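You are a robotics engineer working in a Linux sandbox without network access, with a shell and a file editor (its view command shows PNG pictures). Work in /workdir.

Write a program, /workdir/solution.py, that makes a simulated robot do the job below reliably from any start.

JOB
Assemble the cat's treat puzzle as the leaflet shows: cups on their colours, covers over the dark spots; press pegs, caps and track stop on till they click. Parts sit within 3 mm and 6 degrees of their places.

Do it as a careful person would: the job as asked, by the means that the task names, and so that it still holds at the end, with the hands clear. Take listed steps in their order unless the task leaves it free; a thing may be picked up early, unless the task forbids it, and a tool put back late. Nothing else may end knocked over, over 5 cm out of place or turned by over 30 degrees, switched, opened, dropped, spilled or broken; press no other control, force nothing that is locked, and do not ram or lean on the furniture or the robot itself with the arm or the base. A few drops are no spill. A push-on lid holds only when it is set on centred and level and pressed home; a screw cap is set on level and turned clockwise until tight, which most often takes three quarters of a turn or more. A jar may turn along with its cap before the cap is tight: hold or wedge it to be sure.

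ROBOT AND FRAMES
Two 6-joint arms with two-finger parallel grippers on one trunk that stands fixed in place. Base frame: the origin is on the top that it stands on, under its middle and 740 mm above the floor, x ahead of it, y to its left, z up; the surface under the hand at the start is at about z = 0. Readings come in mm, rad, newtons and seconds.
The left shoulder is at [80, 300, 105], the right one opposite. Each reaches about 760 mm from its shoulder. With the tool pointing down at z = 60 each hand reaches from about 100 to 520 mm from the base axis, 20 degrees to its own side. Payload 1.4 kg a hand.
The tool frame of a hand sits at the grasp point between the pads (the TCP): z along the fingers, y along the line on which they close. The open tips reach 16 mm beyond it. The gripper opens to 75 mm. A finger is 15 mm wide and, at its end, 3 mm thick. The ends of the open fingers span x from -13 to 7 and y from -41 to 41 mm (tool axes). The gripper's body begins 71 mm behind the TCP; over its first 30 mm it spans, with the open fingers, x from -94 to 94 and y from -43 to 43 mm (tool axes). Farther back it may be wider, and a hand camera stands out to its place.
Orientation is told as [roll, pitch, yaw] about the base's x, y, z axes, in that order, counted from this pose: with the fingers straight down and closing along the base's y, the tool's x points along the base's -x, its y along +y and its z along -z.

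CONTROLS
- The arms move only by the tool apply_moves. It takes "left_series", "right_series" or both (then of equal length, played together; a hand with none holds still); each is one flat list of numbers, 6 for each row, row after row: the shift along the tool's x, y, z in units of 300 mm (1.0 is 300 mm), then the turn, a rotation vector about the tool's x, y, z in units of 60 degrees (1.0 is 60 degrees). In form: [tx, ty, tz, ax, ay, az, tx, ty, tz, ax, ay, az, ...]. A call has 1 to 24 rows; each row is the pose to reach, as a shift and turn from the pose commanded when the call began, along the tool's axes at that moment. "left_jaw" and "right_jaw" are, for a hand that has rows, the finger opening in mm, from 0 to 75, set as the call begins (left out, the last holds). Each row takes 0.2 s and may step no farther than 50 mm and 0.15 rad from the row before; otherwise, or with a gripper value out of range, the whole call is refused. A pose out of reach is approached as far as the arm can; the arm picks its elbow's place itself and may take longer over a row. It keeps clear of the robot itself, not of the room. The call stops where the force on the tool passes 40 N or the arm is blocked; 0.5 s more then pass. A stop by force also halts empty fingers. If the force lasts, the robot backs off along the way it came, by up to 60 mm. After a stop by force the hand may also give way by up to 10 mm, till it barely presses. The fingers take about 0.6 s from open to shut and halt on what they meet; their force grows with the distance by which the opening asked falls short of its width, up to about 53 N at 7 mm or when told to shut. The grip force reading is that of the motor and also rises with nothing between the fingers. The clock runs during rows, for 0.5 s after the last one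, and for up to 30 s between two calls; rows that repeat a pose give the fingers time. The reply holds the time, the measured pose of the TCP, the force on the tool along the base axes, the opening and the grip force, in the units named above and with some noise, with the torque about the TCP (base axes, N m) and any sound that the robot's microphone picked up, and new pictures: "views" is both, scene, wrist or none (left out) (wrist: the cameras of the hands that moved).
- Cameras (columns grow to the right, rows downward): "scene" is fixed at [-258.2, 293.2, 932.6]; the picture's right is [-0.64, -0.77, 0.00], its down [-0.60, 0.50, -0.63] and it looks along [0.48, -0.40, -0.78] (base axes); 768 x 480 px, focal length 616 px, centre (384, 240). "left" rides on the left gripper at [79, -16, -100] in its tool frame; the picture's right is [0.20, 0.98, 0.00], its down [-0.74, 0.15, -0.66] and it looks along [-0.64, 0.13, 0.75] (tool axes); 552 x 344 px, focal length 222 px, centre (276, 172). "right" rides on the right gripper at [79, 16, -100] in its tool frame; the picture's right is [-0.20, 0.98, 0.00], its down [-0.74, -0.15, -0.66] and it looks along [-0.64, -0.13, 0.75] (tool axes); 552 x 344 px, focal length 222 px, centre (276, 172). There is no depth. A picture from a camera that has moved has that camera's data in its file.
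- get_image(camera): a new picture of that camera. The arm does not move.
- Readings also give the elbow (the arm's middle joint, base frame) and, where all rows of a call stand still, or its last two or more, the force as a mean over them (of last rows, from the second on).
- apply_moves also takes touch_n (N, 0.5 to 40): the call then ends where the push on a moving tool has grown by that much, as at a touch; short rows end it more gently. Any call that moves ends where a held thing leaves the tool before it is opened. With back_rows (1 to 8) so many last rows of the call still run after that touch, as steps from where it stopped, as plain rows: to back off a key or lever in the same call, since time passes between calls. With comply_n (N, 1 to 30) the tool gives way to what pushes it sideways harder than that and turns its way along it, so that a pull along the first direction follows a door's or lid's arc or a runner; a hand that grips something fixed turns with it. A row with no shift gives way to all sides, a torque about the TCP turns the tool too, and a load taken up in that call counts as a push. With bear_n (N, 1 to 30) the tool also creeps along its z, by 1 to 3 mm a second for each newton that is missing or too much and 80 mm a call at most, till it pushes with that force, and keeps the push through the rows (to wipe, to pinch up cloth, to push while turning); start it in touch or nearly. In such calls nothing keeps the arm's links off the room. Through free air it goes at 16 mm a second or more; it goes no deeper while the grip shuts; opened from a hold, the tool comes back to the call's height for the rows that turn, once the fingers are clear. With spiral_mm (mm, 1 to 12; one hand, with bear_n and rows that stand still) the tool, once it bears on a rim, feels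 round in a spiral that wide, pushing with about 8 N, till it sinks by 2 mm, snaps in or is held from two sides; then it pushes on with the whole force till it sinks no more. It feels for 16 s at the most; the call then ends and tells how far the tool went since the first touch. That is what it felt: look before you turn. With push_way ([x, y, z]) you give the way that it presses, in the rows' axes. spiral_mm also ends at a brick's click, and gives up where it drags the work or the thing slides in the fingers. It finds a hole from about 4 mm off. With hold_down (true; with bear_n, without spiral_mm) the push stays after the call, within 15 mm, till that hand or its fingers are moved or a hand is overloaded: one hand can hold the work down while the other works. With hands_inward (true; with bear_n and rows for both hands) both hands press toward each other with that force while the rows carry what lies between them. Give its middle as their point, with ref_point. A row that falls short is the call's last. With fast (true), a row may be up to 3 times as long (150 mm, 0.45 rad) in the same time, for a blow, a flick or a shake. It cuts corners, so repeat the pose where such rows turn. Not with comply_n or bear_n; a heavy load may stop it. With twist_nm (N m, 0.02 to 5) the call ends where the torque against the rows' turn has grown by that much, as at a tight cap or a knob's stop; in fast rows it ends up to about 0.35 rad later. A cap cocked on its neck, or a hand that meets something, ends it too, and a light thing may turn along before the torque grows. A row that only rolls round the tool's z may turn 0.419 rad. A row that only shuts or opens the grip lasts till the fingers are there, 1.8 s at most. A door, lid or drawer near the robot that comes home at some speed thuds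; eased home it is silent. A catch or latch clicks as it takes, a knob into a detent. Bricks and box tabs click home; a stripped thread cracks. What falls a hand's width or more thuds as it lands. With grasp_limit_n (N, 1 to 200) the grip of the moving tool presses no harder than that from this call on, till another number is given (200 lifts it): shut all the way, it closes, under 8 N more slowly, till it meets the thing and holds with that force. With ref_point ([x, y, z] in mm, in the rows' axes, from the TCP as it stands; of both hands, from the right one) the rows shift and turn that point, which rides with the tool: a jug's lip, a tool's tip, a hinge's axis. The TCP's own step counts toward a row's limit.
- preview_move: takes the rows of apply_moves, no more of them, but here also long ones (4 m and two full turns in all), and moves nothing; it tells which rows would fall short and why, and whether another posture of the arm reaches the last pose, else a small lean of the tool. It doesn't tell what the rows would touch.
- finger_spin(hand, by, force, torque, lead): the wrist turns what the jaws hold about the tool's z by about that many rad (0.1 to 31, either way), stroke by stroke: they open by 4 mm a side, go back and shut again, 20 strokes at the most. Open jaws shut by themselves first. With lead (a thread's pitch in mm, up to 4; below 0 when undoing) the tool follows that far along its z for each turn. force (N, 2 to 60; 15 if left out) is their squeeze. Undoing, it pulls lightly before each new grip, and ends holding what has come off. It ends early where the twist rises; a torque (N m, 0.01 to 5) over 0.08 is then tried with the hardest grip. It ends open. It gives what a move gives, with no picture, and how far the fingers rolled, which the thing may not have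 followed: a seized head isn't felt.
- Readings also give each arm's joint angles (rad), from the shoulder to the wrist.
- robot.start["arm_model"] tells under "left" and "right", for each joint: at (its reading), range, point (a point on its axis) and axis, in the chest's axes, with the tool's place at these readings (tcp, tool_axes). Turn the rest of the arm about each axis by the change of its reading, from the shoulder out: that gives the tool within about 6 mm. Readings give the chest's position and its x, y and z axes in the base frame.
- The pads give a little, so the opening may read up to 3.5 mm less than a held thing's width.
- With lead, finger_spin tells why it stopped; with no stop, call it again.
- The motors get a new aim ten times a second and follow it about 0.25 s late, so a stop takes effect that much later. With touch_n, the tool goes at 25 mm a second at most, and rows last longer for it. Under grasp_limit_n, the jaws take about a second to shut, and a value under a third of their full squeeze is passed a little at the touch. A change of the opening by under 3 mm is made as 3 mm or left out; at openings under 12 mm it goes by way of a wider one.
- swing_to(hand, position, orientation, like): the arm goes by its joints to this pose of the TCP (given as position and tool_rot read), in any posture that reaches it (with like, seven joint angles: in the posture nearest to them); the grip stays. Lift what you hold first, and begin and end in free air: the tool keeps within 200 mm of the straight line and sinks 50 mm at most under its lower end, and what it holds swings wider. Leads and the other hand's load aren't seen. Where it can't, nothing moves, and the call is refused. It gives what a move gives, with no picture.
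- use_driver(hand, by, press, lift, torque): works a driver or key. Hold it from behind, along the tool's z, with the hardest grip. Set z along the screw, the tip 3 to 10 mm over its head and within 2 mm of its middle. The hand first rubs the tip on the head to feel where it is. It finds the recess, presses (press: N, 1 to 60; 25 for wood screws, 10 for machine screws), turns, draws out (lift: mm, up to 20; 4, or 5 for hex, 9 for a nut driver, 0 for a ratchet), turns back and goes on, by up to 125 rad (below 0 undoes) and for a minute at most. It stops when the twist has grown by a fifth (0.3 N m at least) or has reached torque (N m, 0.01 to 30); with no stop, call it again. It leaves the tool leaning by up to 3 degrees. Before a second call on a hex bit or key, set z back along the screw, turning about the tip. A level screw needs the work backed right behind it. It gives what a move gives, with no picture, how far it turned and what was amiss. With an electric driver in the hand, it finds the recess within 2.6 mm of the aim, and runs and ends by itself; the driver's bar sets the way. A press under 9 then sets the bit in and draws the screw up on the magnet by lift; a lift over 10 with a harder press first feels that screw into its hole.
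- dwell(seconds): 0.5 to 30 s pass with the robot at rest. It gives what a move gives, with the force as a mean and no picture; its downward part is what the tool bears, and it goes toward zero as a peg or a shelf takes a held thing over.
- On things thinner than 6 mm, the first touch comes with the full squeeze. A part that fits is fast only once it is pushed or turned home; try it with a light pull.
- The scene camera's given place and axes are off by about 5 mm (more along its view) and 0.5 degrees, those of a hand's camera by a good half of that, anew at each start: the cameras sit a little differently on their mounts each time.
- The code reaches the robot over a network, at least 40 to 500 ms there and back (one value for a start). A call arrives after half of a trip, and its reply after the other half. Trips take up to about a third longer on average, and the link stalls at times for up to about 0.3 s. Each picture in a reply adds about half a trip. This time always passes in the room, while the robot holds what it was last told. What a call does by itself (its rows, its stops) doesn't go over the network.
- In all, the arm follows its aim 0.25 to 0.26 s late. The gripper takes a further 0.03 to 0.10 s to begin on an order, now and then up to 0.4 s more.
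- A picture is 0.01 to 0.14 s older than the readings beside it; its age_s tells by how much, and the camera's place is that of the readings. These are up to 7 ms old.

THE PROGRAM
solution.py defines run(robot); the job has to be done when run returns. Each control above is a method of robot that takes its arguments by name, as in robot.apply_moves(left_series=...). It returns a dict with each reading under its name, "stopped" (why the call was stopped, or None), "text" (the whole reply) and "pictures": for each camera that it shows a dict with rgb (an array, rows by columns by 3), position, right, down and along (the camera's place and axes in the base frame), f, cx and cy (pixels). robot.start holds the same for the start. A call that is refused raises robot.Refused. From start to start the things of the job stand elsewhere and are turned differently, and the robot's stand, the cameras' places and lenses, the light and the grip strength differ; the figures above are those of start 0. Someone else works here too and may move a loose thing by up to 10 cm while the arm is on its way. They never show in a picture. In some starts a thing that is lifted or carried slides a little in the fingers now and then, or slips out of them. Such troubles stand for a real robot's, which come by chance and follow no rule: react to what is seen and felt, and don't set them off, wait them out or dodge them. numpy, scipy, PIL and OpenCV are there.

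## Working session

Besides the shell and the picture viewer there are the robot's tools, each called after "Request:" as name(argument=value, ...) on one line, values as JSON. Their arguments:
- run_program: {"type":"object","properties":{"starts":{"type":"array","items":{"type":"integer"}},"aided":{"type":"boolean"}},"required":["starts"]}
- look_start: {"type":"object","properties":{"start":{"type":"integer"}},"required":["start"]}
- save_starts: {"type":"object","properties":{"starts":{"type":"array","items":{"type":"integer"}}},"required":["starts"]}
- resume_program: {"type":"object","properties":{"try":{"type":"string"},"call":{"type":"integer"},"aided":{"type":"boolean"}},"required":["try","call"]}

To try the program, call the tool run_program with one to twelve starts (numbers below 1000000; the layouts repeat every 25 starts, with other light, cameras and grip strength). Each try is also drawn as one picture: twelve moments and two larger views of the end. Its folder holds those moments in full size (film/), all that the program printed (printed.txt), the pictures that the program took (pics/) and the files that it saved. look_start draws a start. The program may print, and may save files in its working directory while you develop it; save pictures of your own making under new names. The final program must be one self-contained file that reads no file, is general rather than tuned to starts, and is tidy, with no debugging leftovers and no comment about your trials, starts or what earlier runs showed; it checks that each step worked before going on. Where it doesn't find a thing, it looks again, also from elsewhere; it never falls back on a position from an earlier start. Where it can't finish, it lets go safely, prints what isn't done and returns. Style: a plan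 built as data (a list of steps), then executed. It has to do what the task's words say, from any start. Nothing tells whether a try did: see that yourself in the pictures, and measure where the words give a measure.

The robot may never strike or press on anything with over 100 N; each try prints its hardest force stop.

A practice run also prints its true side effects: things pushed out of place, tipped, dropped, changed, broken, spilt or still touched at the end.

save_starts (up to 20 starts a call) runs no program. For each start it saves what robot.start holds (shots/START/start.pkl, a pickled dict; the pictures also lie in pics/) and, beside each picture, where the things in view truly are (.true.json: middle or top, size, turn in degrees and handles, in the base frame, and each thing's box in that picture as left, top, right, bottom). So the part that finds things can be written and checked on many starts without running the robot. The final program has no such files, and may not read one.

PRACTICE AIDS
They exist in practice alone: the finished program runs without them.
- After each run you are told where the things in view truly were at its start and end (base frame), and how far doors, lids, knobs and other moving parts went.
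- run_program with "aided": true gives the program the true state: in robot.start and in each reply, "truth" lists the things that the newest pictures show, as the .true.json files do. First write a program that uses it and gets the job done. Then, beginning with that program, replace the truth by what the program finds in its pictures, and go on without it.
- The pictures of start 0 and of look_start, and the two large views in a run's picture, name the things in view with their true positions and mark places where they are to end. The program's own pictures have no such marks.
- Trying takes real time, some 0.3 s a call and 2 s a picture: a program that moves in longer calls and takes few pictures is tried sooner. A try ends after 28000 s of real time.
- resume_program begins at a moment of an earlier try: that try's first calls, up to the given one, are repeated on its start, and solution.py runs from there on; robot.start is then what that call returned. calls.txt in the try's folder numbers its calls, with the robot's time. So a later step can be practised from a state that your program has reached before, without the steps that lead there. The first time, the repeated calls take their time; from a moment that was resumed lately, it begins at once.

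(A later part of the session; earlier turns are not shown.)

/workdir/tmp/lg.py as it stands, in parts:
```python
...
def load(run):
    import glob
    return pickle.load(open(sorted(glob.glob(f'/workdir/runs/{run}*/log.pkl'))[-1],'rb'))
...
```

```bash
cd /workdir/runs; cat 019_start1/dbg.txt | cut -c1-170 | sed -n '331,520p' | grep -v " board \| search "
```

```text
431 TROUBLE the part is out of reach
433 ===== peg
433 take left cost 26.1 lean -45 [482.7 -12.9   8.8] 1
435 part ['49/50', '22/47'] [ 0.3 -0.8 -0.5] axis 87 ('true', array([195.8, 246.8,   0.3]), -18.0, 94)
437 table at -1.7
440 grasp [-0.3 -0.3  0.3] opening 15.5
441 held 15/16 [ 0.1  0.  -0. ] [ 0.  -0.3  0.2] | 15/16 [-0.1  0.  -0.5] [ 0. -1. -0.] 
443 held 14/16 [ 0.  0. -0.] [ 0.  -0.1  0. ] | 14/16 [ 0.  0. -0.] [ 0.  -0.2  0.1] 
445 down at 3.7
447 take left cost 5.4 lean 15 [460.2 297.7  19. ] 0
449 part ['33/34'] [-0.8  1.1 -0. ] axis 121 ('true', array([172.4, 559.8,  10.5]), -18.0, 94)
451 table at -0.7
453 grasp [ 0.5 -0.1 -1.5] opening 15.0
454 held 20/20 [-0.1  0.2 -0.1] [0.  0.  0.1] | 20/20 [ 0.1  0.1 -0.6] [-0.  -0.3  0.1] 
455 held 14/20 [ 0.1 -0.   0. ] [0.  0.2 0. ] | 22/22 [ 0.7 -0.  -0.1] [0.1 4.8 0.3] 
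456 held 12/19 [ 0.  0. -0.] [-0.  0.  0.] | 13/23 [ 2.2 -0.1  1.4] [-0.   1.4 -0.1] 
457 aimed [0. 0.] [ 0.1 -0.3  5.7]
458 dipped [1.  0.2 3.8] 
459 press 12 [ 2.2 -3.3 -5. ] [0.2, 0.7, 7.4] 0 
460    !!  left joints allow a turn about the tool's z of: [0.0, -1.047] / heard: snap / stops so far: 2, the hardest at 43 N
460 press 18 [  2.9  -4.4 -11. ] [0.8, -1.7, 13.0] 1 
463 DONE 35/35 [ 0.3  0.1 -0. ] ('true', array([139. , -70. , -40.5]), 94, 72.0) clock 901 cpu 108
463 ===== peg
463 take right cost 32.5 lean 0 [ 287.  -262.6    8.9] 1
466 part ['56/57', '31/58'] [ 1.  -0.3 -0. ] axis -17 ('true', array([ 0.7, -1.5,  0.8]), -18.0, 94)
468 table at -0.3
471 grasp [-0.5  0.4  0.6] opening 14.6
472 held 36/39 [-0.3  0.1  0.1] [-0.   0.2 -0.3] | 39/39 [-1.   0.   0.6] [0.  3.  1.1] 
473 held 33/39 [-0.1  0.   0. ] [-0.   0.1 -0.1] | 36/38 [-0.7  0.  -0.2] [0.  4.  0.9] 
475 down at -0.1
477 take right cost 18.5 lean -45 [ 301.7 -235.4    8.9] 1
479 part ['49/49', '20/43'] [-8.1  3.1  0.1] axis -89 ('true', array([0. , 1.2, 1. ]), -174.0, 94)
482 table at 0.4
484 grasp [0.3 0.9 0.1] opening 14.8
485 held 8/14 [-0.1 -0.  -0. ] [-0.   0.  -0.1] | 9/14 [-0.1 -0.  -0.2] [-0.   0.7 -0.4] 
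487 held 13/14 [ 0.4 -0.   0. ] [-0.  -0.3 -0.2] | 13/14 [0.4 0.  0.3] [-0.  -0.3 -0.3] 
489 down at 3.3
491 take right cost 0.0 lean 0 [ 261.1 -423.    19. ] 0
492 part ['42/42'] [ 6.8 -0.  -0.1] axis -137 ('true', array([ 2. , -3. , -0.6]), -90.0, 0)
495 table at 0.1
499 grasp [ 0.  -1.9  1.1] opening 15.0
500 held 23/23 [-1.2 -0.  -0. ] [-0.  -0.5  0. ] | 22/22 [-1.7 -0.  -0.2] [-0.1 -2.8  0. ] 
501 held 21/24 [-0.   0.   0.1] [ 0.  -0.3  0. ] | 20/23 [-0.2 -0.  -0. ] [-0.1 -1.8  0. ] 
502 held 23/24 [0.  0.  0.1] [ 0.  -0.2  0. ] | 23/24 [ 0.2 -0.   0. ] [-0.2 -1.5  0. ] 
507 aimed [0. 0.] [0.6 0.5 9.2]
509 dipped [0.  0.  5.6] 
510 held 16/25 [0.  0.  0.1] [-0.  -0.4  0. ] | 16/24 [-0.6  0.   0.2] [-0.  -2.2 -0. ] 
513 aimed [0.5 0. ] [0.5 0.5 8.5]
515 dipped [ 1.1 -1.1  3.7] 
516 press 12 [ 2.7 -1.1  2.1] [1.4, -0.7, 11.5] 0 
517 press 18 [ 2.7 -1.5  1.3] [-1.0, -0.2, 13.4] 0 
518 press 24 [ 3.1 -1.3  0.1] [0.0, -1.4, 22.2] 0 
519 press 29 [ 3.8 -3.7 -3.9] [-0.3, -1.6, 24.4] 0 
520 press 34 [ 5.  -4.1 -6.3] [-0.9, -1.6, 27.4] 0 
521 press 39 [ 5.7 -4.3 -7.2] [0.9, -0.2, 31.6] 0 
522 press 44 [ 6.4 -4.  -8.4] [1.7, 1.0, 36.6] 0 
523 TROUBLE the part did not click
524 ===== peg
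525 held 6/25 [ 0. -0.  0.] [ 0. -0.  0.] | 20/20 [-3.  -0.2 -4.3] [-0.6  4.6 -0.2] SLID
526 held 17/20 [ 0.3 -0.  -0.3] [-0.1  0.1 -0. ] | 18/20 [ 0.5 -0.1 -0.5] [-0.2  0.4  0.1] 
527 aimed [0. 0.] [-0.2  0.7 10. ]
528 dipped [ 0.4 -0.5  2.1] 
529 press 12 [ 1.2 -0.2  1.6] [0.7, 0.4, 12.1] 0 
530 press 18 [ 1.5 -0.7  1.2] [-1.4, -0.1, 15.0] 0 
531 press 24 [ 2.1 -1.4  0.3] [0.5, 0.3, 22.6] 0 
532 press 29 [ 2.9 -2.9 -3. ] [0.2, 1.0, 24.5] 0 
533 press 34 [ 2.9 -3.5 -4.3] [0.9, 0.4, 28.6] 0 
534    !! stopped in row 2 (right hand): the force on the tool passed its limit at 40 N (the readings are from after the stop); the commanded pose is now the measured one
534 press 39 [-4.5 -4.5 -2.4] [-1.6, 0.3, 0.1] 0 stopped in row 2 (right hand): the force on the tool passed its limit at 40 N (the readings are from after the stop); the
534 TROUBLE the part did not click
535 ===== peg
537 held 4/20 [-0. -0. -0.] [ 0.  -0.2 -0. ] | 2/17 [-2.1 -0.  -1.3] [-0.   1.1 -0. ] 
538 held 5/20 [-0. -0. -0.] [ 0.  -0.2 -0. ] | 5/18 [-1.7 -0.  -1. ] [-0.   0.8 -0. ] 
538 aimed [0. 0.] [-0.3  0.8 13.2]
540 dipped [-0.1 -1.5  3.9] 
541 press 12 [ 0.1 -1.9  2.9] [-0.5, 0.8, 7.3] 0 
542 press 18 [-1.8 -3.2 -2.9] [0.1, 0.6, 12.7] 0 
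543 press 24 [-1.7 -3.3 -3.2] [1.8, 1.3, 18.9] 0 
544 press 29 [-1.2 -4.7 -4.6] [0.1, 0.7, 23.7] 0 
545 press 34 [-1.  -6.5 -7.9] [1.4, 0.8, 27.1] 0 
546 press 39 [-0.6 -6.4 -8.7] [4.2, 1.4, 31.3] 0 
547 press 44 [-0.5 -6.5 -9. ] [1.5, 1.6, 36.0] 0 
548 TROUBLE the part did not click
549 ===== peg
550 held 4/20 [ 0.1 -0.  -0. ] [ 0.   0.1 -0. ] | 4/18 [-2.3 -0.  -1.5] [-0.   1.3 -0. ] 
551 held 4/20 [0. 0. 0.] [-0.   0.1 -0. ] | 3/18 [-2.6  0.  -1.6] [ 0.   1.5 -0. ] 
556 aimed [0. 0.] [ 0.1 -0.6 11.7]
557 dipped [ 0.4 -1.   3.6] 
558 press 12 [ 1.7 -1.   2.8] [0.1, 0.9, 9.7] 0 
559 press 18 [-0.1 -2.8 -2.9] [-0.4, 0.2, 13.9] 0 
560 press 24 [-1.  -3.  -3.3] [1.7, 0.3, 21.3] 0 
561 press 29 [ 0.2 -4.6 -4.7] [0.6, 0.9, 24.5] 0 
562 press 34 [ 0.4 -5.6 -7.9] [2.8, 1.4, 27.4] 0 
563 press 39 [ 0.9 -5.8 -8.4] [0.5, 0.5, 30.9] 0 
564 press 44 [ 1.  -6.2 -8.8] [0.2, 1.9, 33.9] 0 
565 TROUBLE the part did not click
566 ===== peg
567 held 3/20 [-0.1  0.   0. ] [-0.  -0.1  0. ] | 3/18 [-1.2  0.  -0.7] [ 0.   0.6 -0. ] 
568 held 3/20 [-0. -0. -0.] [ 0.  -0.1  0. ] | 2/18 [-1.7 -0.  -1. ] [ 0.   0.9 -0. ] 
573 aimed [0. 0.] [-1.7  1.2 12.5]
575 dipped [-1.  -0.9  5. ] 
576 held 7/21 [ 0.  0. -0.] [-0.   0.1  0. ] | 3/17 [-1.8 -0.  -1.1] [-0.   0.9 -0. ] 
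578 aimed [0. 0.] [0.2 0.2 9.4]
579 dipped [ 0.6 -0.6  7.9] 
580 held 3/21 [0. 0. 0.] [-0.  0.  0.] | 5/18 [-2.3 -0.  -1.5] [-0.   1.2 -0. ] 
583 aimed [-0.2  0.5] [-0.4  0.9 11.1]
584 dipped [ 0.1 -0.6  6.9] 
586 held 4/21 [-0. -0.  0.] [ 0.  -0.1 -0. ] | 5/18 [-1.6 -0.  -0.9] [-0.   0.7 -0. ] 
588 aimed [-0.2  1. ] [-0.7  2.1 13.6]
589 dipped [-0.3  1.   7.3] 
590 held 8/21 [-0. -0.  0.] [ 0.  -0.1  0. ] | 4/18 [-1.5 -0.  -1. ] [-0.   0.9 -0. ] 
593 aimed [1. 1.] [1.1 1.8 9.3]
594 dipped [1.4 1.2 7.7] 
595 held 8/21 [-0.1 -0.   0. ] [ 0.  -0.1 -0. ] | 3/18 [-1.4 -0.  -0.8] [ 0.   0.7 -0. ] 
600 aimed [-1.2  0.5] [-1.2  0.4 11.2]
602 dipped [-0.7 -1.8  6.2] 
604 held 6/21 [-0. -0.  0.] [ 0.  -0.1  0. ] | 3/18 [-1.6 -0.  -1.1] [-0.   0.9 -0. ] 
606 aimed [-1.2  0.8] [-1.1  1.4 10.7]
608 dipped [-0.9 -0.2  6.4] 
609 held 5/22 [-0. -0.  0.] [-0. -0. -0.] | 4/17 [-1.6  0.  -1. ] [-0.   0.8  0. ] 
614 aimed [-1.   1.5] [-1.4  1.9  9.1]
616 dipped [-2.2  0.5  6.2] 
618 held 2/22 [ 0. -0. -0.] [ 0.  0. -0.] | 4/17 [-2.4 -0.  -1.6] [-0.   1.5  0. ] 
621 aimed [ 1.8 -1. ] [ 1.5 -0.3 11.8]
622 dipped [ 1.9 -1.3  7.4] 
623 held 6/21 [-0.1 -0.   0. ] [ 0.  -0.2 -0. ] | 7/18 [-1.5 -0.  -0.9] [-0.   0.7  0. ] 
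626 aimed [-0.2  1.8] [-0.4  2.4 10.2]
627 dipped [-0.3  2.2  7.6] 
628 held 6/21 [-0.1 -0.   0. ] [ 0.  -0.2  0. ] | 2/17 [-1.6  0.  -1. ] [0. 1. 0.] 
633 aimed [1.8 0.5] [ 1.6  1.7 10.1]
634 dipped [2.  0.5 8. ] 
635 held 5/21 [-0.1  0.   0. ] [-0.  -0.1 -0. ] | 4/18 [-2.1  0.  -1.3] [0.  1.1 0. ] 
640 aimed [ 0.5 -2.5] [ 0.3 -0.6 11.2]
641 dipped [ 0.4 -1.1  7.5] 
642 TROUBLE the part found no way in
645    !!  right hand out of reach, approached as far as the arm can: row 4 (row 4: joint 4 at its end (1 is at the shoulder); short by 4.0 mm and 0.0 rad) / right joints
645 ===== red cup
645 take left cost 0.0 lean 0 [304.5 478.1  22. ] 0
648 part ['86/88'] [-0.4 -0.7 -0.1] axis 4 ('true', array([-2. , -0.6, -0.1]), -130.0, 0)
650 grasp [1.  0.3 0.8] opening 47.3
651 TROUBLE the fingers did not close on the part
653 ===== red cup
653 take left cost 0.0 lean 0 [304.  477.4  21.9] 0
654 part ['81/87'] [1.7 1.3 0.1] axis 4 ('true', array([-0.2, -1.4, -0. ]), -131.0, 0)
656 grasp [ 1.1  0.1 -0.6] opening 44.0
657    !! stopped in row 5 (left hand): the held thing left the tool; the commanded pose is now the measured one left joints allow a turn about the tool's z of: [1.396, -
657 held 13/75 [ 0.3 -0.   0. ] [-0.  -0.1 -0. ] | 15/85 [7.8 0.2 0.3] [ 0.1 -1.6 -0.5] 
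659 TROUBLE the part slipped out
661 ===== red cup
```

```bash
cd /workdir/tmp; G=0.8 python v.py 019_start1 4 45 4 312 o312 319 o319 320 o320 321 o321 335 o335 402 o402
```

```text
(no output)
```

View /workdir/tmp/a.png

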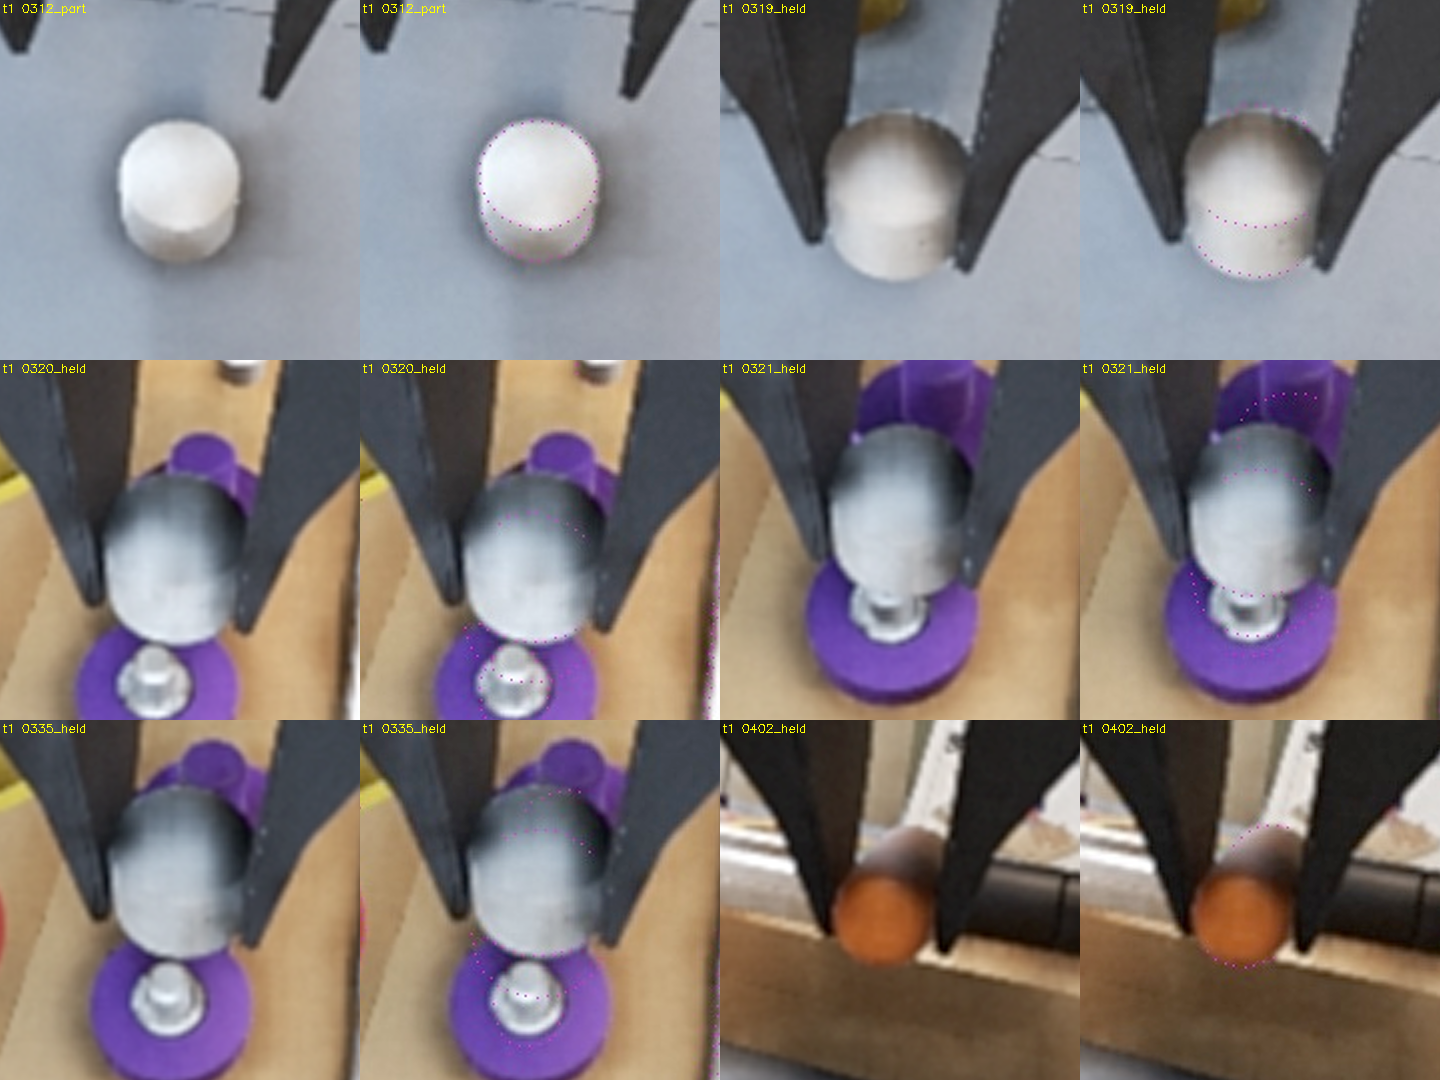

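```bash
cd /workdir/tmp; ls ../runs/019_start1; G=0.8 python v.py 019_start1 6 40 3 454 455 456 463 500 502 o454 o455 o456 o463 o500 o502 510 525 526 537 550 567 o510 o525 o526 o537 o550 o567
```

```text
calls.pkl
calls.txt
dbg.txt
film
film.png
k
o
pics
printed.txt
solution.py
```

View /workdir/tmp/a.png

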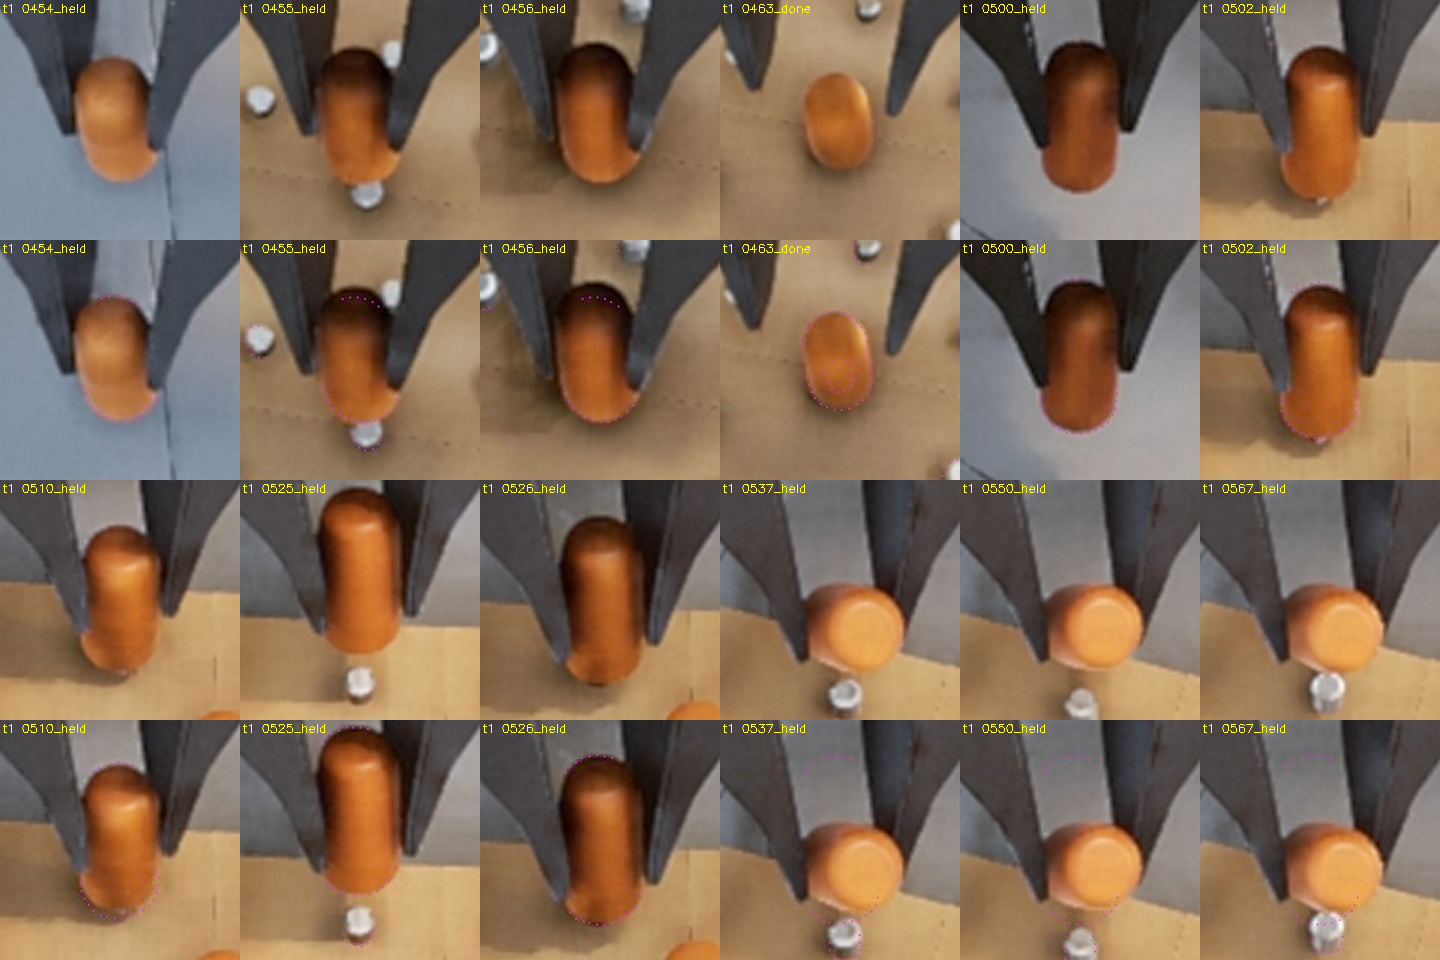

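```bash
cd /workdir/tmp; grep -n "===== peg" ../runs/019_start7/dbg.txt | head -3; awk '$1>=232 && $1<=330' ../runs/019_start7/dbg.txt | grep -v " board " | cut -c1-150; ls ../runs/019_start7/k | tr '\n' ' ' | cut -c1-1500
```

```text
181:226 ===== peg
253:334 ===== peg
305:393 ===== peg
233 grasp [-0.4 -0.3 -0.1] opening 15.6
234 held 33/38 [-0.3  0.  -0. ] [-0.   0.  -0.4] | 37/37 [-0.9 -0.  -0. ] [0.  4.6 0.4] 
236 held 31/38 [-0.  -0.1  0. ] [-0.   0.   0.1] | 36/37 [-0.5 -0.1 -0.3] [0.  5.2 0.7] 
238 down at 0.0
240 take right cost 18.6 lean -45 [ 225.3 -410.8    8.9] 1
242 part ['47/47', '21/41'] [ 5.4 -4.7 -0. ] axis -153 ('true', array([0.7, 0.6, 0.9]), -67.0, 94)
245 table at 0.5
247 grasp [-1.   0.3 -0. ] opening 15.0
248 held 13/15 [-0.1 -0.  -0. ] [-0.  -0.1 -0.1] | 15/15 [ 1.1 -0.   1.3] [-0.   2.8 -0.3] 
250 held 15/15 [0.1 0.  0. ] [-0.   0.1 -0.1] | 15/15 [ 0.3 -0.   0.2] [-0.   0.4 -0.4] 
252 down at 4.8
253    !! stopped in row 1 (right hand): the force on the tool passed its limit at 40 N (the readings are from after the stop); the commanded pose is 
254 take right cost 0.1 lean 0 [ 301.2 -334.    19. ] 0
256 part ['36/40'] [ 0.5 -1.6 -0. ] axis -150 ('true', array([-0.3, -0.5, -0.5]), 165.0, 0)
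258 table at -0.6
260 grasp [ 0.1 -0.2  0.2] opening 15.1
261 held 24/24 [-0.4 -0.1  0.1] [ 0.  -0.5 -0. ] | 24/24 [-1.  -0.1  0. ] [ 0.1 -3.2 -0. ] 
262 held 22/24 [-0.1  0.   0.1] [ 0.  -0.4 -0. ] | 23/24 [-0.8  0.   0.2] [ 0.1 -2.5  0. ] 
263 held 19/24 [0.  0.  0.1] [ 0.  -0.3 -0. ] | 12/26 [1.9 0.  0.7] [ 0.1  2.6 -0. ] 
268 aimed [0. 0.] [-0.1 -0.8 10.3]
269 dipped [-0.4 -0.3  6.9] 
271 held 19/24 [0. 0. 0.] [ 0.  -0.3 -0. ] | 12/26 [1.6 0.  0.6] [ 0.  2. -0.] 
271 aimed [0.5 0.2] [ 0.6 -0.1 10.8]
272 dipped [-0.1  0.3  6.8] 
274 held 19/24 [0. 0. 0.] [ 0.  -0.3 -0. ] | 13/25 [1.6 0.  0.7] [0.1 2.3 0. ] 
280 aimed [ 1.  -0.2] [1.1 0.4 9.3]
281 dipped [0.2 0.8 6.8] 
283 held 19/24 [0. 0. 0.] [ 0.  -0.3 -0. ] | 13/25 [1.6 0.  0.6] [0.  2.2 0. ] 
285 aimed [ 1. -1.] [ 1.6 -1.4 10.1]
286 dipped [ 1.2 -1.2  7.4] 
287 held 19/24 [0. 0. 0.] [-0.  -0.3 -0. ] | 14/26 [2.  0.  0.8] [ 0.   2.7 -0.1] 
291 aimed [-1.2 -1. ] [-1.  -1.5  8.5]
292 dipped [-1.  -1.6  7.4] 
294 held 22/24 [-0.  0.  0.] [ 0.  -0.3 -0. ] | 22/24 [-0.9  0.1  0.3] [ 0.1 -2.9  0.1] 
296 aimed [-1.8  0.8] [-1.3  0.2  9.3]
297 dipped [ 1.6 -1.5  7.4] 
298 held 18/24 [-0.  0.  0.] [-0.  -0.1 -0. ] | 12/25 [1.7 0.  0.6] [0.  2.2 0. ] 
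301 aimed [-1.8  0.8] [-1.3  0.5  8.3]
302 dipped [-1.8  0.7  6.7] 
304 held 20/24 [-0.  0.  0.] [ 0.  -0.3 -0. ] | 20/24 [-1.   0.1  0.3] [ 0.1 -3.   0. ] 
309 aimed [1.8 1. ] [ 2.   0.2 12.9]
310 dipped [0.5 0.  7.1] 
312 held 19/24 [0. 0. 0.] [ 0.  -0.3 -0. ] | 11/26 [ 1.9 -0.   0.6] [-0.   2.3 -0.1] 
314 aimed [1.8 1.2] [ 2.   0.9 12.1]
315 dipped [1.3 1.2 7.3] 
317 held 22/24 [0. 0. 0.] [ 0.  -0.3 -0. ] | 17/27 [2.  0.  0.8] [ 0.   2.4 -0.1] 
322 aimed [-0.8  2.2] [-0.5  1.7 10. ]
323 dipped [-1.4  2.3  7.3] 
324 held 19/24 [0. 0. 0.] [ 0.  -0.3 -0. ] | 14/26 [1.8 0.  0.7] [ 0.1  2.3 -0. ] 
327 aimed [-2.2 -0.8] [-2.  -0.9  9. ]
328 dipped [-2.4 -0.8  7.3] 
330 held 16/24 [0. 0. 0.] [-0.  -0.2 -0. ] | 13/26 [1.  0.1 0.8] [ 0.1  0.6 -0. ] 
0039_part.pkl 0042_held.pkl 0043_held.pkl 0046_held.pkl 0049_held.pkl 0057_held.pkl 0058_held.pkl 0060_done.pkl 0061_part.pkl 0067_held.pkl 0068_held.pkl 0073_part.pkl 0080_held.pkl 0081_held.pkl 0087_part.pkl 0093_held.pkl 0094_held.pkl 0095_held.pkl 0111_held.pkl 0112_held.pkl 0128_held.pkl 0129_held.pkl 0145_held.pkl 0146_held.pkl 0158_held.pkl 0159_held.pkl 0168_held.pkl 0185_part.pkl 0189_held.pkl 0191_held.pkl 0197_part.pkl 0200_held.pkl 0201_held.pkl 0203_held.pkl 0209_done.pkl 0210_part.pkl 0216_held.pkl 0217_held.pkl 0218_held.pkl 0226_done.pkl 0227_part.pkl 0234_held.pkl 0236_held.pkl 0242_part.pkl 0248_held.pkl 0250_held.pkl 0256_part.pkl 0261_held.pkl 0262_held.pkl 0263_held.pkl 0271_held.pkl 0274_held.pkl 0283_held.pkl 0287_held.pkl 0294_held.pkl 0298_held.pkl 0304_held.pkl 0312_held.pkl 0317_held.pkl 0324_held.pkl 0330_held.pkl 0335_held.pkl 0336_held.pkl 0340_held.pkl 0343_held.pkl 0348_held.pkl 0353_held.pkl 0360_held.pkl 0364_held.pkl 0367_held.pkl 0371_held.pkl 0378_held.pkl 0385_held.pkl 0388_held.pkl 0394_held.pkl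 0395_held.pkl 0403_held.pkl 0406_held.pkl 0410_held.pkl 0419_held.pkl 0425_held.pkl 0428_held.pkl 0435_held.pkl 0440_held.pkl 0444_held.pkl 0448_held.pkl 0455_held.pkl 0462_held.pkl 0463_held.pkl 0467_held.pkl 0474_held.pkl 0480_held.pkl 0484_held.pkl 0489_held.pkl 0497_held.pkl 0501_held.pkl 0508_held.pkl 0515_held.pkl 0521_held.pkl 0526_held.pkl 0534_held.pkl 0535_held.pkl 0541_held.pkl 0545_held.pkl 0548_held.pkl 0552_held.pkl 0557_held.pkl 05
```

```bash
cd /workdir/tmp; G=0.8 python v.py 019_start7 4 30 6 256 261 262 263 o256 o261 o262 o263; python - <<'E'
import pickle
for n in (227,242,256,261):
    import glob
    d=pickle.load(open(glob.glob(f'/workdir/runs/019_start7/k/{n:04d}_*')[0],'rb'))
    print(n,[t for t in d['truth'] if 'peg' in t['name'] and (t['centre'][2]>12 or n==227)][:2])
print([t for t in d['truth'] if 'board' in t['name']])
E
```

```text
227 [{'name': 'orange peg', 'centre': [494.0, -120.0, 8.0], 'size': [18.0, 18.0, 37.0], 'yaw': -95.0, 'tilt': 94, 'foot_top_z': [-2.0, 19.0]}, {'name': 'orange peg', 'centre': [362.0, -446.0, 8.0], 'size': [18.0, 18.0, 37.0], 'yaw': 98.0, 'tilt': 94, 'foot_top_z': [-2.0, 19.0]}]
242 []
256 [{'name': 'orange peg', 'centre': [302.0, -335.0, 19.0], 'size': [18.0, 18.0, 37.0], 'yaw': 165.0, 'tilt': 0, 'foot_top_z': [0.0, 37.0]}]
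261 [{'name': 'orange peg', 'centre': [302.0, -335.0, 57.0], 'size': [18.0, 18.0, 37.0], 'yaw': 165.0, 'tilt': 0, 'foot_top_z': [39.0, 76.0]}]
[{'name': 'puzzle board', 'centre': [237.0, -55.0, 23.0], 'size': [360.0, 200.0, 47.0], 'yaw': 93.0, 'tilt': 0, 'foot_top_z': [0.0, 47.0]}]
```

View /workdir/tmp/a.png

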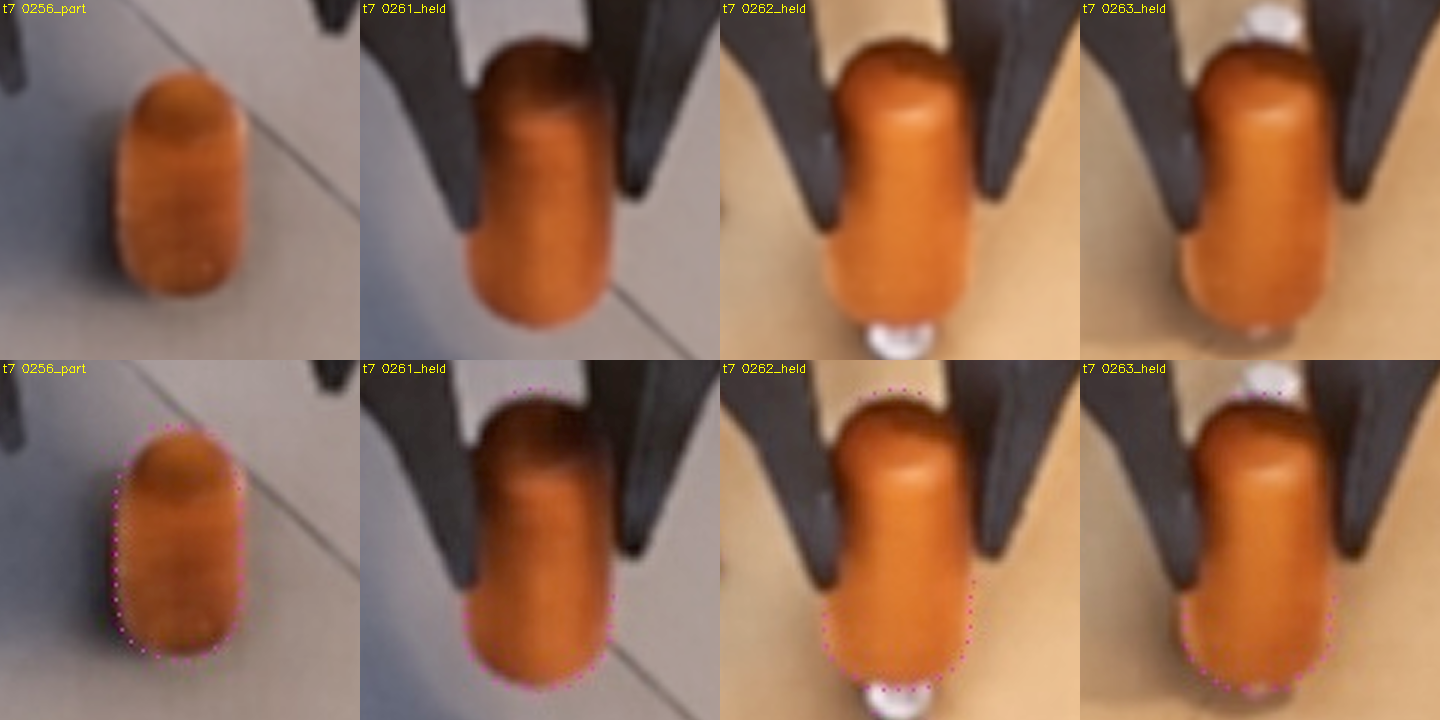

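```bash
cd /workdir/tmp; cat > c.py <<'E'
"c.py RUN a b : calls"
import sys,pickle,numpy as np
np.set_printoptions(precision=1,suppress=True,linewidth=220)
def calls(run):
    f=open(f'/workdir/runs/{run}/calls.pkl','rb'); L=[]
    while True:
        try: L.append(pickle.load(f))
        except EOFError: return L
if __name__=='__main__':
    for c in calls(sys.argv[1]):
        if int(sys.argv[2])<=c['n']<=int(sys.argv[3]):
            a=c['args']; h='left' if 'left_series' in a or a.get('hand')=='left' else 'right'; o=c['o']
            print(c['n'],c['name'][:5],h[0],len(a.get(h+'_series',[]))//6,{k:(round(v,1) if isinstance(v,float) else v) for k,v in a.items() if 'series' not in k and k not in('like','position','orientation','hand')},'t%.1f'%o['clock'],np.array(o[h+'_position']),np.degrees(o[h+'_tool_rot']).round(),'F',np.array(o[h+'_ft_force']),o[h+'_opening'],o[h+'_grip_force'],(o['stopped'] or '')[:90])
E
python c.py 019_start7 249 254; python c.py 019_start1 649 658;  python c.py 019_start1 456 461; cat vw.py
```

```text
249 apply r 24 {} t556.4 [ 277.4 -334.7  212.6] [  34.   39. -105.] F [-1.  -1.3  1.4] 15.0 51.5 
250 apply r 9 {'views': 'wrist'} t559.0 [ 291.8 -338.7   68.2] [   3.   51. -146.] F [-0.3 -0.5  0.2] 15.0 52.1 
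251 apply r 4 {} t560.7 [ 292.4 -338.    43.8] [   2.   51. -147.] F [-1.6 -0.6  4.9] 15.0 51.8 
252 apply r 4 {} t562.3 [ 292.8 -339.8   45.2] [   1.   52. -149.] F [-9.2  2.  18.7] 15.0 52.1 
253 apply r 2 {'right_jaw': 30.0} t563.2 [ 292.5 -337.6   48.1] [  -1.   53. -150.] F [-0.5 -0.6  1.9] 23.6 0.1 stopped in row 1 (right hand): the force on the tool passed its limit at 40 N (the reading
254 apply r 6 {'views': 'wrist'} t565.2 [ 292.9 -336.2   86.5] [  -0.   53. -150.] F [ 0.1  0.  -2.4] 22.9 0.0 
649 apply l 5 {} t1180.8 [301.2 494.6  45. ] [ 3. -3.  2.] F [ 1.8 -0.7  0.2] 59.0 0.0 
650 apply l 3 {'grasp_limit_n': 18, 'left_jaw': 0.0} t1182.1 [300.8 494.   44.7] [ 3. -3.  2.] F [-1.6 -0.2 -0.2] 47.3 0.0 
651 apply l 3 {'left_jaw': 59.0} t1183.3 [300.6 494.6  44.9] [ 3. -3.  2.] F [-0.6 -1.2 -0.4] 59.2 0.0 
652 apply l 2 {'left_jaw': 59.2} t1184.3 [300.4 494.9  44.9] [ 3. -3.  2.] F [-0.5 -1.5 -0.3] 59.2 0.0 
653 apply l 5 {'views': 'wrist'} t1186.0 [300.9 493.3  89.3] [ 3. -3.  2.] F [-0.4  1.1 -0.4] 59.2 0.0 
654 apply l 2 {'left_jaw': 59.0, 'views': 'wrist'} t1188.0 [303.  493.1  85.6] [ 3. -4.  2.] F [2.1 1.3 1.7] 59.2 0.0 
655 apply l 5 {} t1189.7 [303.6 495.2  45.5] [ 3. -4.  1.] F [1.2 0.5 1.7] 59.2 0.2 
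656 apply l 3 {'grasp_limit_n': 18, 'left_jaw': 0.0} t1191.0 [302.9 494.6  46.2] [ 3. -4.  1.] F [ 0.9  0.  -0.4] 44.0 0.0 
657 apply l 5 {'views': 'wrist'} t1192.8 [305.9 492.9  87.2] [ 3. -4.  2.] F [1.9 1.5 0.4] 27.7 0.1 stopped in row 5 (left hand): the held thing left the tool; the commanded pose is now the 
658 swing l 0 {} t1193.9 [306.8 492.9  86.8] [ 3. -5.  2.] F [2.6 2.6 1.9] 9.9 0.0 
456 apply l 4 {'views': 'wrist'} t891.9 [ 342.3 -141.7   86.2] [   5.   17. -178.] F [-1.5  2.4 -1.6] 15.5 58.1 
457 apply l 2 {} t893.2 [ 344.7 -140.6   88.3] [   6.   17. -178.] F [ 1.7 -6.1  1.2] 15.6 58.3 
458 apply l 3 {} t894.5 [ 344.9 -141.6   86.3] [   6.   17. -178.] F [ 0.  -0.7  1. ] 15.8 59.8 
459 apply l 2 {} t895.5 [ 342.4 -143.2   77.4] [   6.   15. -178.] F [0.2 0.7 7.4] 15.8 58.1 
460 apply l 2 {} t896.5 [ 341.  -144.4   71.3] [   6.   15. -178.] F [ 0.8 -1.7 13. ] 16.0 59.0 
461 apply l 2 {} t897.5 [ 345.  -141.8   75.9] [   5.   16. -178.] F [-2.   5.9 -5.8] 16.0 57.4 
import sys; sys.path.insert(0,'/workdir/exp')
from ex2 import *
from survey import *
import glob
def revive(p):
    p.rgb=p.rgb.astype(np.float32)/255; p.soft=cv2.GaussianBlur(p.rgb,(0,0),.6); p.hsv=hsv_of(p.soft); return p
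def loadv(run):
    d=sorted(glob.glob(f'/workdir/runs/{run}'))[-1]; V=pickle.load(open(d+'/views.pkl','rb')); L=pickle.load(open(d+'/log.pkl','rb'))
    W=World(type('R',(),dict(start=L['start']))()); W.gauge=V['gauge']
    if len(W.gauge.x)==63:
        W=World(W.robot); W.gauge.x=pickle.load(open('/workdir/tmp/x%s.pkl'%d[-1],'rb')); W.gauge.x[18:24]=0; W.gauge.x[54:60]=0; W.gauge.cov*=1e-3
        for p in V['views']: p.stance.gauge=W.gauge
    T={}
    for o in [L['start']]+[e['o'] for e in L['log']]:
        for t in o.get('truth') or []: T[(t['name'],tuple(t['centre'][:2]))]=t
    return W,[revive(p) for p in V['views']],list(T.values()),L
def tile(ims,cols,sc=1):
    h,w=ims[0].shape[:2]; out=np.zeros((h*((len(ims)+cols-1)//cols),w*cols,3),np.uint8)
    for k,i in enumerate(ims): out[k//cols*h:k//cols*h+h,k%cols*w:k%cols*w+w]=i if i.dtype==np.uint8 else (np.clip(i,0,1)*255).astype(np.uint8)
    Image.fromarray(cv2.resize(out,None,fx=sc,fy=sc,interpolation=cv2.INTER_AREA if sc<1 else cv2.INTER_CUBIC)).save('/workdir/tmp/a.png')
```

```bash
cd /workdir/tmp; grep -n -A32 "===== red cup" ../runs/019_start7/dbg.txt | grep -v " board " | cut -c1-170 | head -48
```

```text
486:612 ===== red cup
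487-612 take left cost 12.9 lean -30 [199.3 475.6  21.8] 0
488-614 part ['85/102'] [ 7.4 -1.2 -0.6] axis -0 ('true', array([ 7.8,  3.4, -0.8]), 47.0, 0)
489-617 grasp [ 0.9 -0.9  0.2] opening 45.0
490-618 held 75/78 [-1.8  0.6 -0.5] [ 0.2  0.3 -1.1] | 76/78 [-0.5  0.4 -2.4] [ 0.2  2.  -1.9] 
491-620 held 69/78 [ 0.1  0.  -0.2] [-0.  -0.1  0.1] | 73/78 [ 0.9  0.  -1.1] [-0.2 -0.3  0.9] 
493-621 held 56/78 [ 0.   0.  -0.1] [-0.  -0.2  0.1] | 62/80 [ 0.7  0.  -0.7] [-0.1 -1.8  0.5] 
495-627 aimed [0. 0.] [-4.6 -1.3 27.7]
496-628 dipped [-4.1 -1.2 13.6] 
497-629 lowered [-6.3 -1.9 14. ] 
498-630 lowered [-8.4 -1.4 11.9] 
499-630 TROUBLE the part did not go all the way in
500:631 ===== red cup
501-632 held 36/77 [-0.   0.1  0.1] [-0.   0.3  0. ] | 70/81 [ 2.9  0.3 -2. ] [-0.1  1.6 -0. ] SLID
503-633 held 69/81 [ 0.1  0.  -0.2] [-0.   0.3  0.1] | 69/81 [ 0.5  0.  -0.9] [-0.2  1.6  0.8] 
505-638 aimed [0. 0.] [-3.  -1.2 21.2]
506-640 dipped [-4.  -1.5 14.4] 
507-641 lowered [-6.3 -2.2 12.7] 
508-642 lowered [-7.1 -0.6 11.8] 
509-642 TROUBLE the part did not go all the way in
510:643 ===== red cup
511-644 held 64/81 [ 0.4  0.  -0.7] [-0.1  0.8  0.2] | 62/80 [ 0.9  0.1 -1.9] [-0.   3.7  0. ] 
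513-645 held 62/81 [ 0.3  0.  -0.4] [-0.1  0.5  0.1] | 67/79 [ 0.5  0.1 -1.1] [-0.   2.1  0.1] 
515-646 aimed [0. 0.] [-0.3  0.  21.1]
516-647 dipped [-0.3  0.2 13.8] 
517-648 lowered [-1.7 -0.1 14. ] 
518-649 lowered [-2.  -0.3 12.9] 
519-649 TROUBLE the part did not go all the way in
520:650 ===== red cup
521-651 held 64/81 [ 0.5 -0.  -0.7] [-0.   1.1 -0. ] | 63/80 [ 1.4  0.  -1.9] [-0.2  3.2  0.6] 
523-652 held 73/81 [ 0.3 -0.  -0.4] [-0.   0.8 -0.1] | 78/80 [ 1.1  0.1 -1.5] [-0.1  2.8  0.5] 
525-654 aimed [0. 0.] [-1.  -0.1 24.7]
526-656 dipped [-1.4 -0.4 12.7] 
527-657 lowered [-4.6 -0.5 12.5] 
528-658 lowered [-5.9  0.5 11.5] 
529-658 TROUBLE the part did not go all the way in
530:659 ===== red cup
531-660 held 72/81 [ 0.5 -0.  -0.8] [-0.1  1.2 -0.1] | 76/82 [ 1.3  0.  -1.9] [-0.2  3.4  0.5] 
533-661 held 72/81 [ 0.4 -0.  -0.5] [-0.   0.8 -0.1] | 72/80 [ 1.3  0.  -1.7] [-0.2  3.2  0.5] 
535-661 aimed [0. 0.] [-0.6 -0.1 21.9]
536-662 dipped [ 0.4  0.1 13.4] 
537-663 lowered [-1.4 -0.2 14. ] 
538-664 lowered [-7.   0.1 11.4] 
539-664 TROUBLE the part did not go all the way in
```

```bash
cd /workdir/tmp; G=0.8 python v.py 019_start7 4 90 2 614 618 620 621 o614 o618 o620 o621 632 633 645 661; python - <<'E'
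from c import *
for c in calls('019_start7'):
    if c['n']>612:
        T=[t for t in c['o'].get('truth') or [] if 'red' in t['name']]
        if T: print(c['n'],T[0]['centre'],T[0]['tilt'],T[0]['foot_top_z'],end=' | ')
E
```

```text
613 [199.0, 471.0, 22.0] 0 [0.0, 44.0] | 614 [199.0, 471.0, 22.0] 0 [0.0, 44.0] | 615 [199.0, 471.0, 22.0] 0 [0.0, 44.0] | 616 [199.0, 471.0, 22.0] 0 [0.0, 44.0] | 617 [199.0, 471.0, 22.0] 0 [0.0, 44.0] | 618 [199.0, 471.0, 62.0] 0 [40.0, 84.0] | 619 [189.0, -198.0, 81.0] 2 [58.0, 104.0] | 620 [189.0, -200.0, 72.0] 2 [49.0, 95.0] | 621 [182.0, -200.0, 53.0] 1 [31.0, 76.0] | 622 [181.0, -199.0, 53.0] 1 [31.0, 76.0] | 623 [181.0, -200.0, 56.0] 1 [34.0, 78.0] | 624 [182.0, -200.0, 60.0] 1 [38.0, 83.0] | 625 [183.0, -201.0, 61.0] 1 [39.0, 84.0] | 626 [182.0, -200.0, 61.0] 1 [39.0, 84.0] | 627 [183.0, -202.0, 65.0] 2 [43.0, 88.0] | 628 [183.0, -202.0, 52.0] 0 [30.0, 74.0] | 629 [183.0, -203.0, 52.0] 3 [28.0, 75.0] | 630 [183.0, -205.0, 51.0] 4 [27.0, 74.0] | 631 [184.0, -207.0, 97.0] 4 [73.0, 120.0] | 632 [183.0, -197.0, 70.0] 4 [46.0, 95.0] | 633 [180.0, -199.0, 57.0] 3 [34.0, 80.0] | 634 [181.0, -200.0, 57.0] 3 [34.0, 81.0] | 635 [181.0, -198.0, 57.0] 3 [33.0, 81.0] | 636 [182.0, -199.0, 57.0] 3 [34.0, 81.0] | 637 [183.0, -202.0, 58.0] 3 [35.0, 81.0] | 638 [183.0, -202.0, 59.0] 3 [36.0, 83.0] | 639 [183.0, -202.0, 54.0] 3 [31.0, 78.0] | 640 [183.0, -203.0, 53.0] 3 [29.0, 76.0] | 641 [183.0, -205.0, 51.0] 4 [27.0, 75.0] | 642 [183.0, -205.0, 51.0] 4 [27.0, 75.0] | 643 [183.0, -207.0, 96.0] 4 [72.0, 120.0] | 644 [184.0, -201.0, 74.0] 4 [50.0, 98.0] | 645 [183.0, -200.0, 55.0] 3 [31.0, 78.0] | 646 [182.0, -200.0, 59.0] 3 [35.0, 82.0] | 647 [182.0, -200.0, 53.0] 3 [29.0, 76.0] | 648 [182.0, -201.0, 52.0] 4 [29.0, 76.0] | 649 [182.0, -201.0, 52.0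] 4 [28.0, 76.0] | 650 [184.0, -202.0, 97.0] 4 [74.0, 121.0] | 651 [183.0, -199.0, 71.0] 4 [46.0, 95.0] | 652 [182.0, -199.0, 58.0] 4 [34.0, 82.0] | 653 [182.0, -200.0, 61.0] 4 [37.0, 85.0] | 654 [183.0, -200.0, 63.0] 4 [39.0, 87.0] | 655 [183.0, -200.0, 53.0] 5 [29.0, 78.0] | 656 [183.0, -201.0, 51.0] 5 [27.0, 76.0] | 657 [183.0, -204.0, 51.0] 4 [27.0, 75.0] | 658 [183.0, -205.0, 51.0] 4 [27.0, 74.0] | 659 [184.0, -206.0, 96.0] 5 [73.0, 120.0] | 660 [182.0, -200.0, 74.0] 4 [49.0, 98.0] | 661 [183.0, -200.0, 60.0] 4 [35.0, 84.0] | 662 [183.0, -199.0, 52.0] 5 [27.0, 76.0] | 663 [183.0, -200.0, 52.0] 4 [28.0, 76.0] | 664 [183.0, -205.0, 51.0] 6 [26.0, 75.0] | 665 [184.0, -205.0, 94.0] 6 [69.0, 119.0] | 666 [180.0, -204.0, 38.0] 0 [16.0, 60.0] | 667 [180.0, -204.0, 38.0] 0 [16.0, 60.0] | 668 [180.0, -204.0, 38.0] 0 [16.0, 60.0] | 
```

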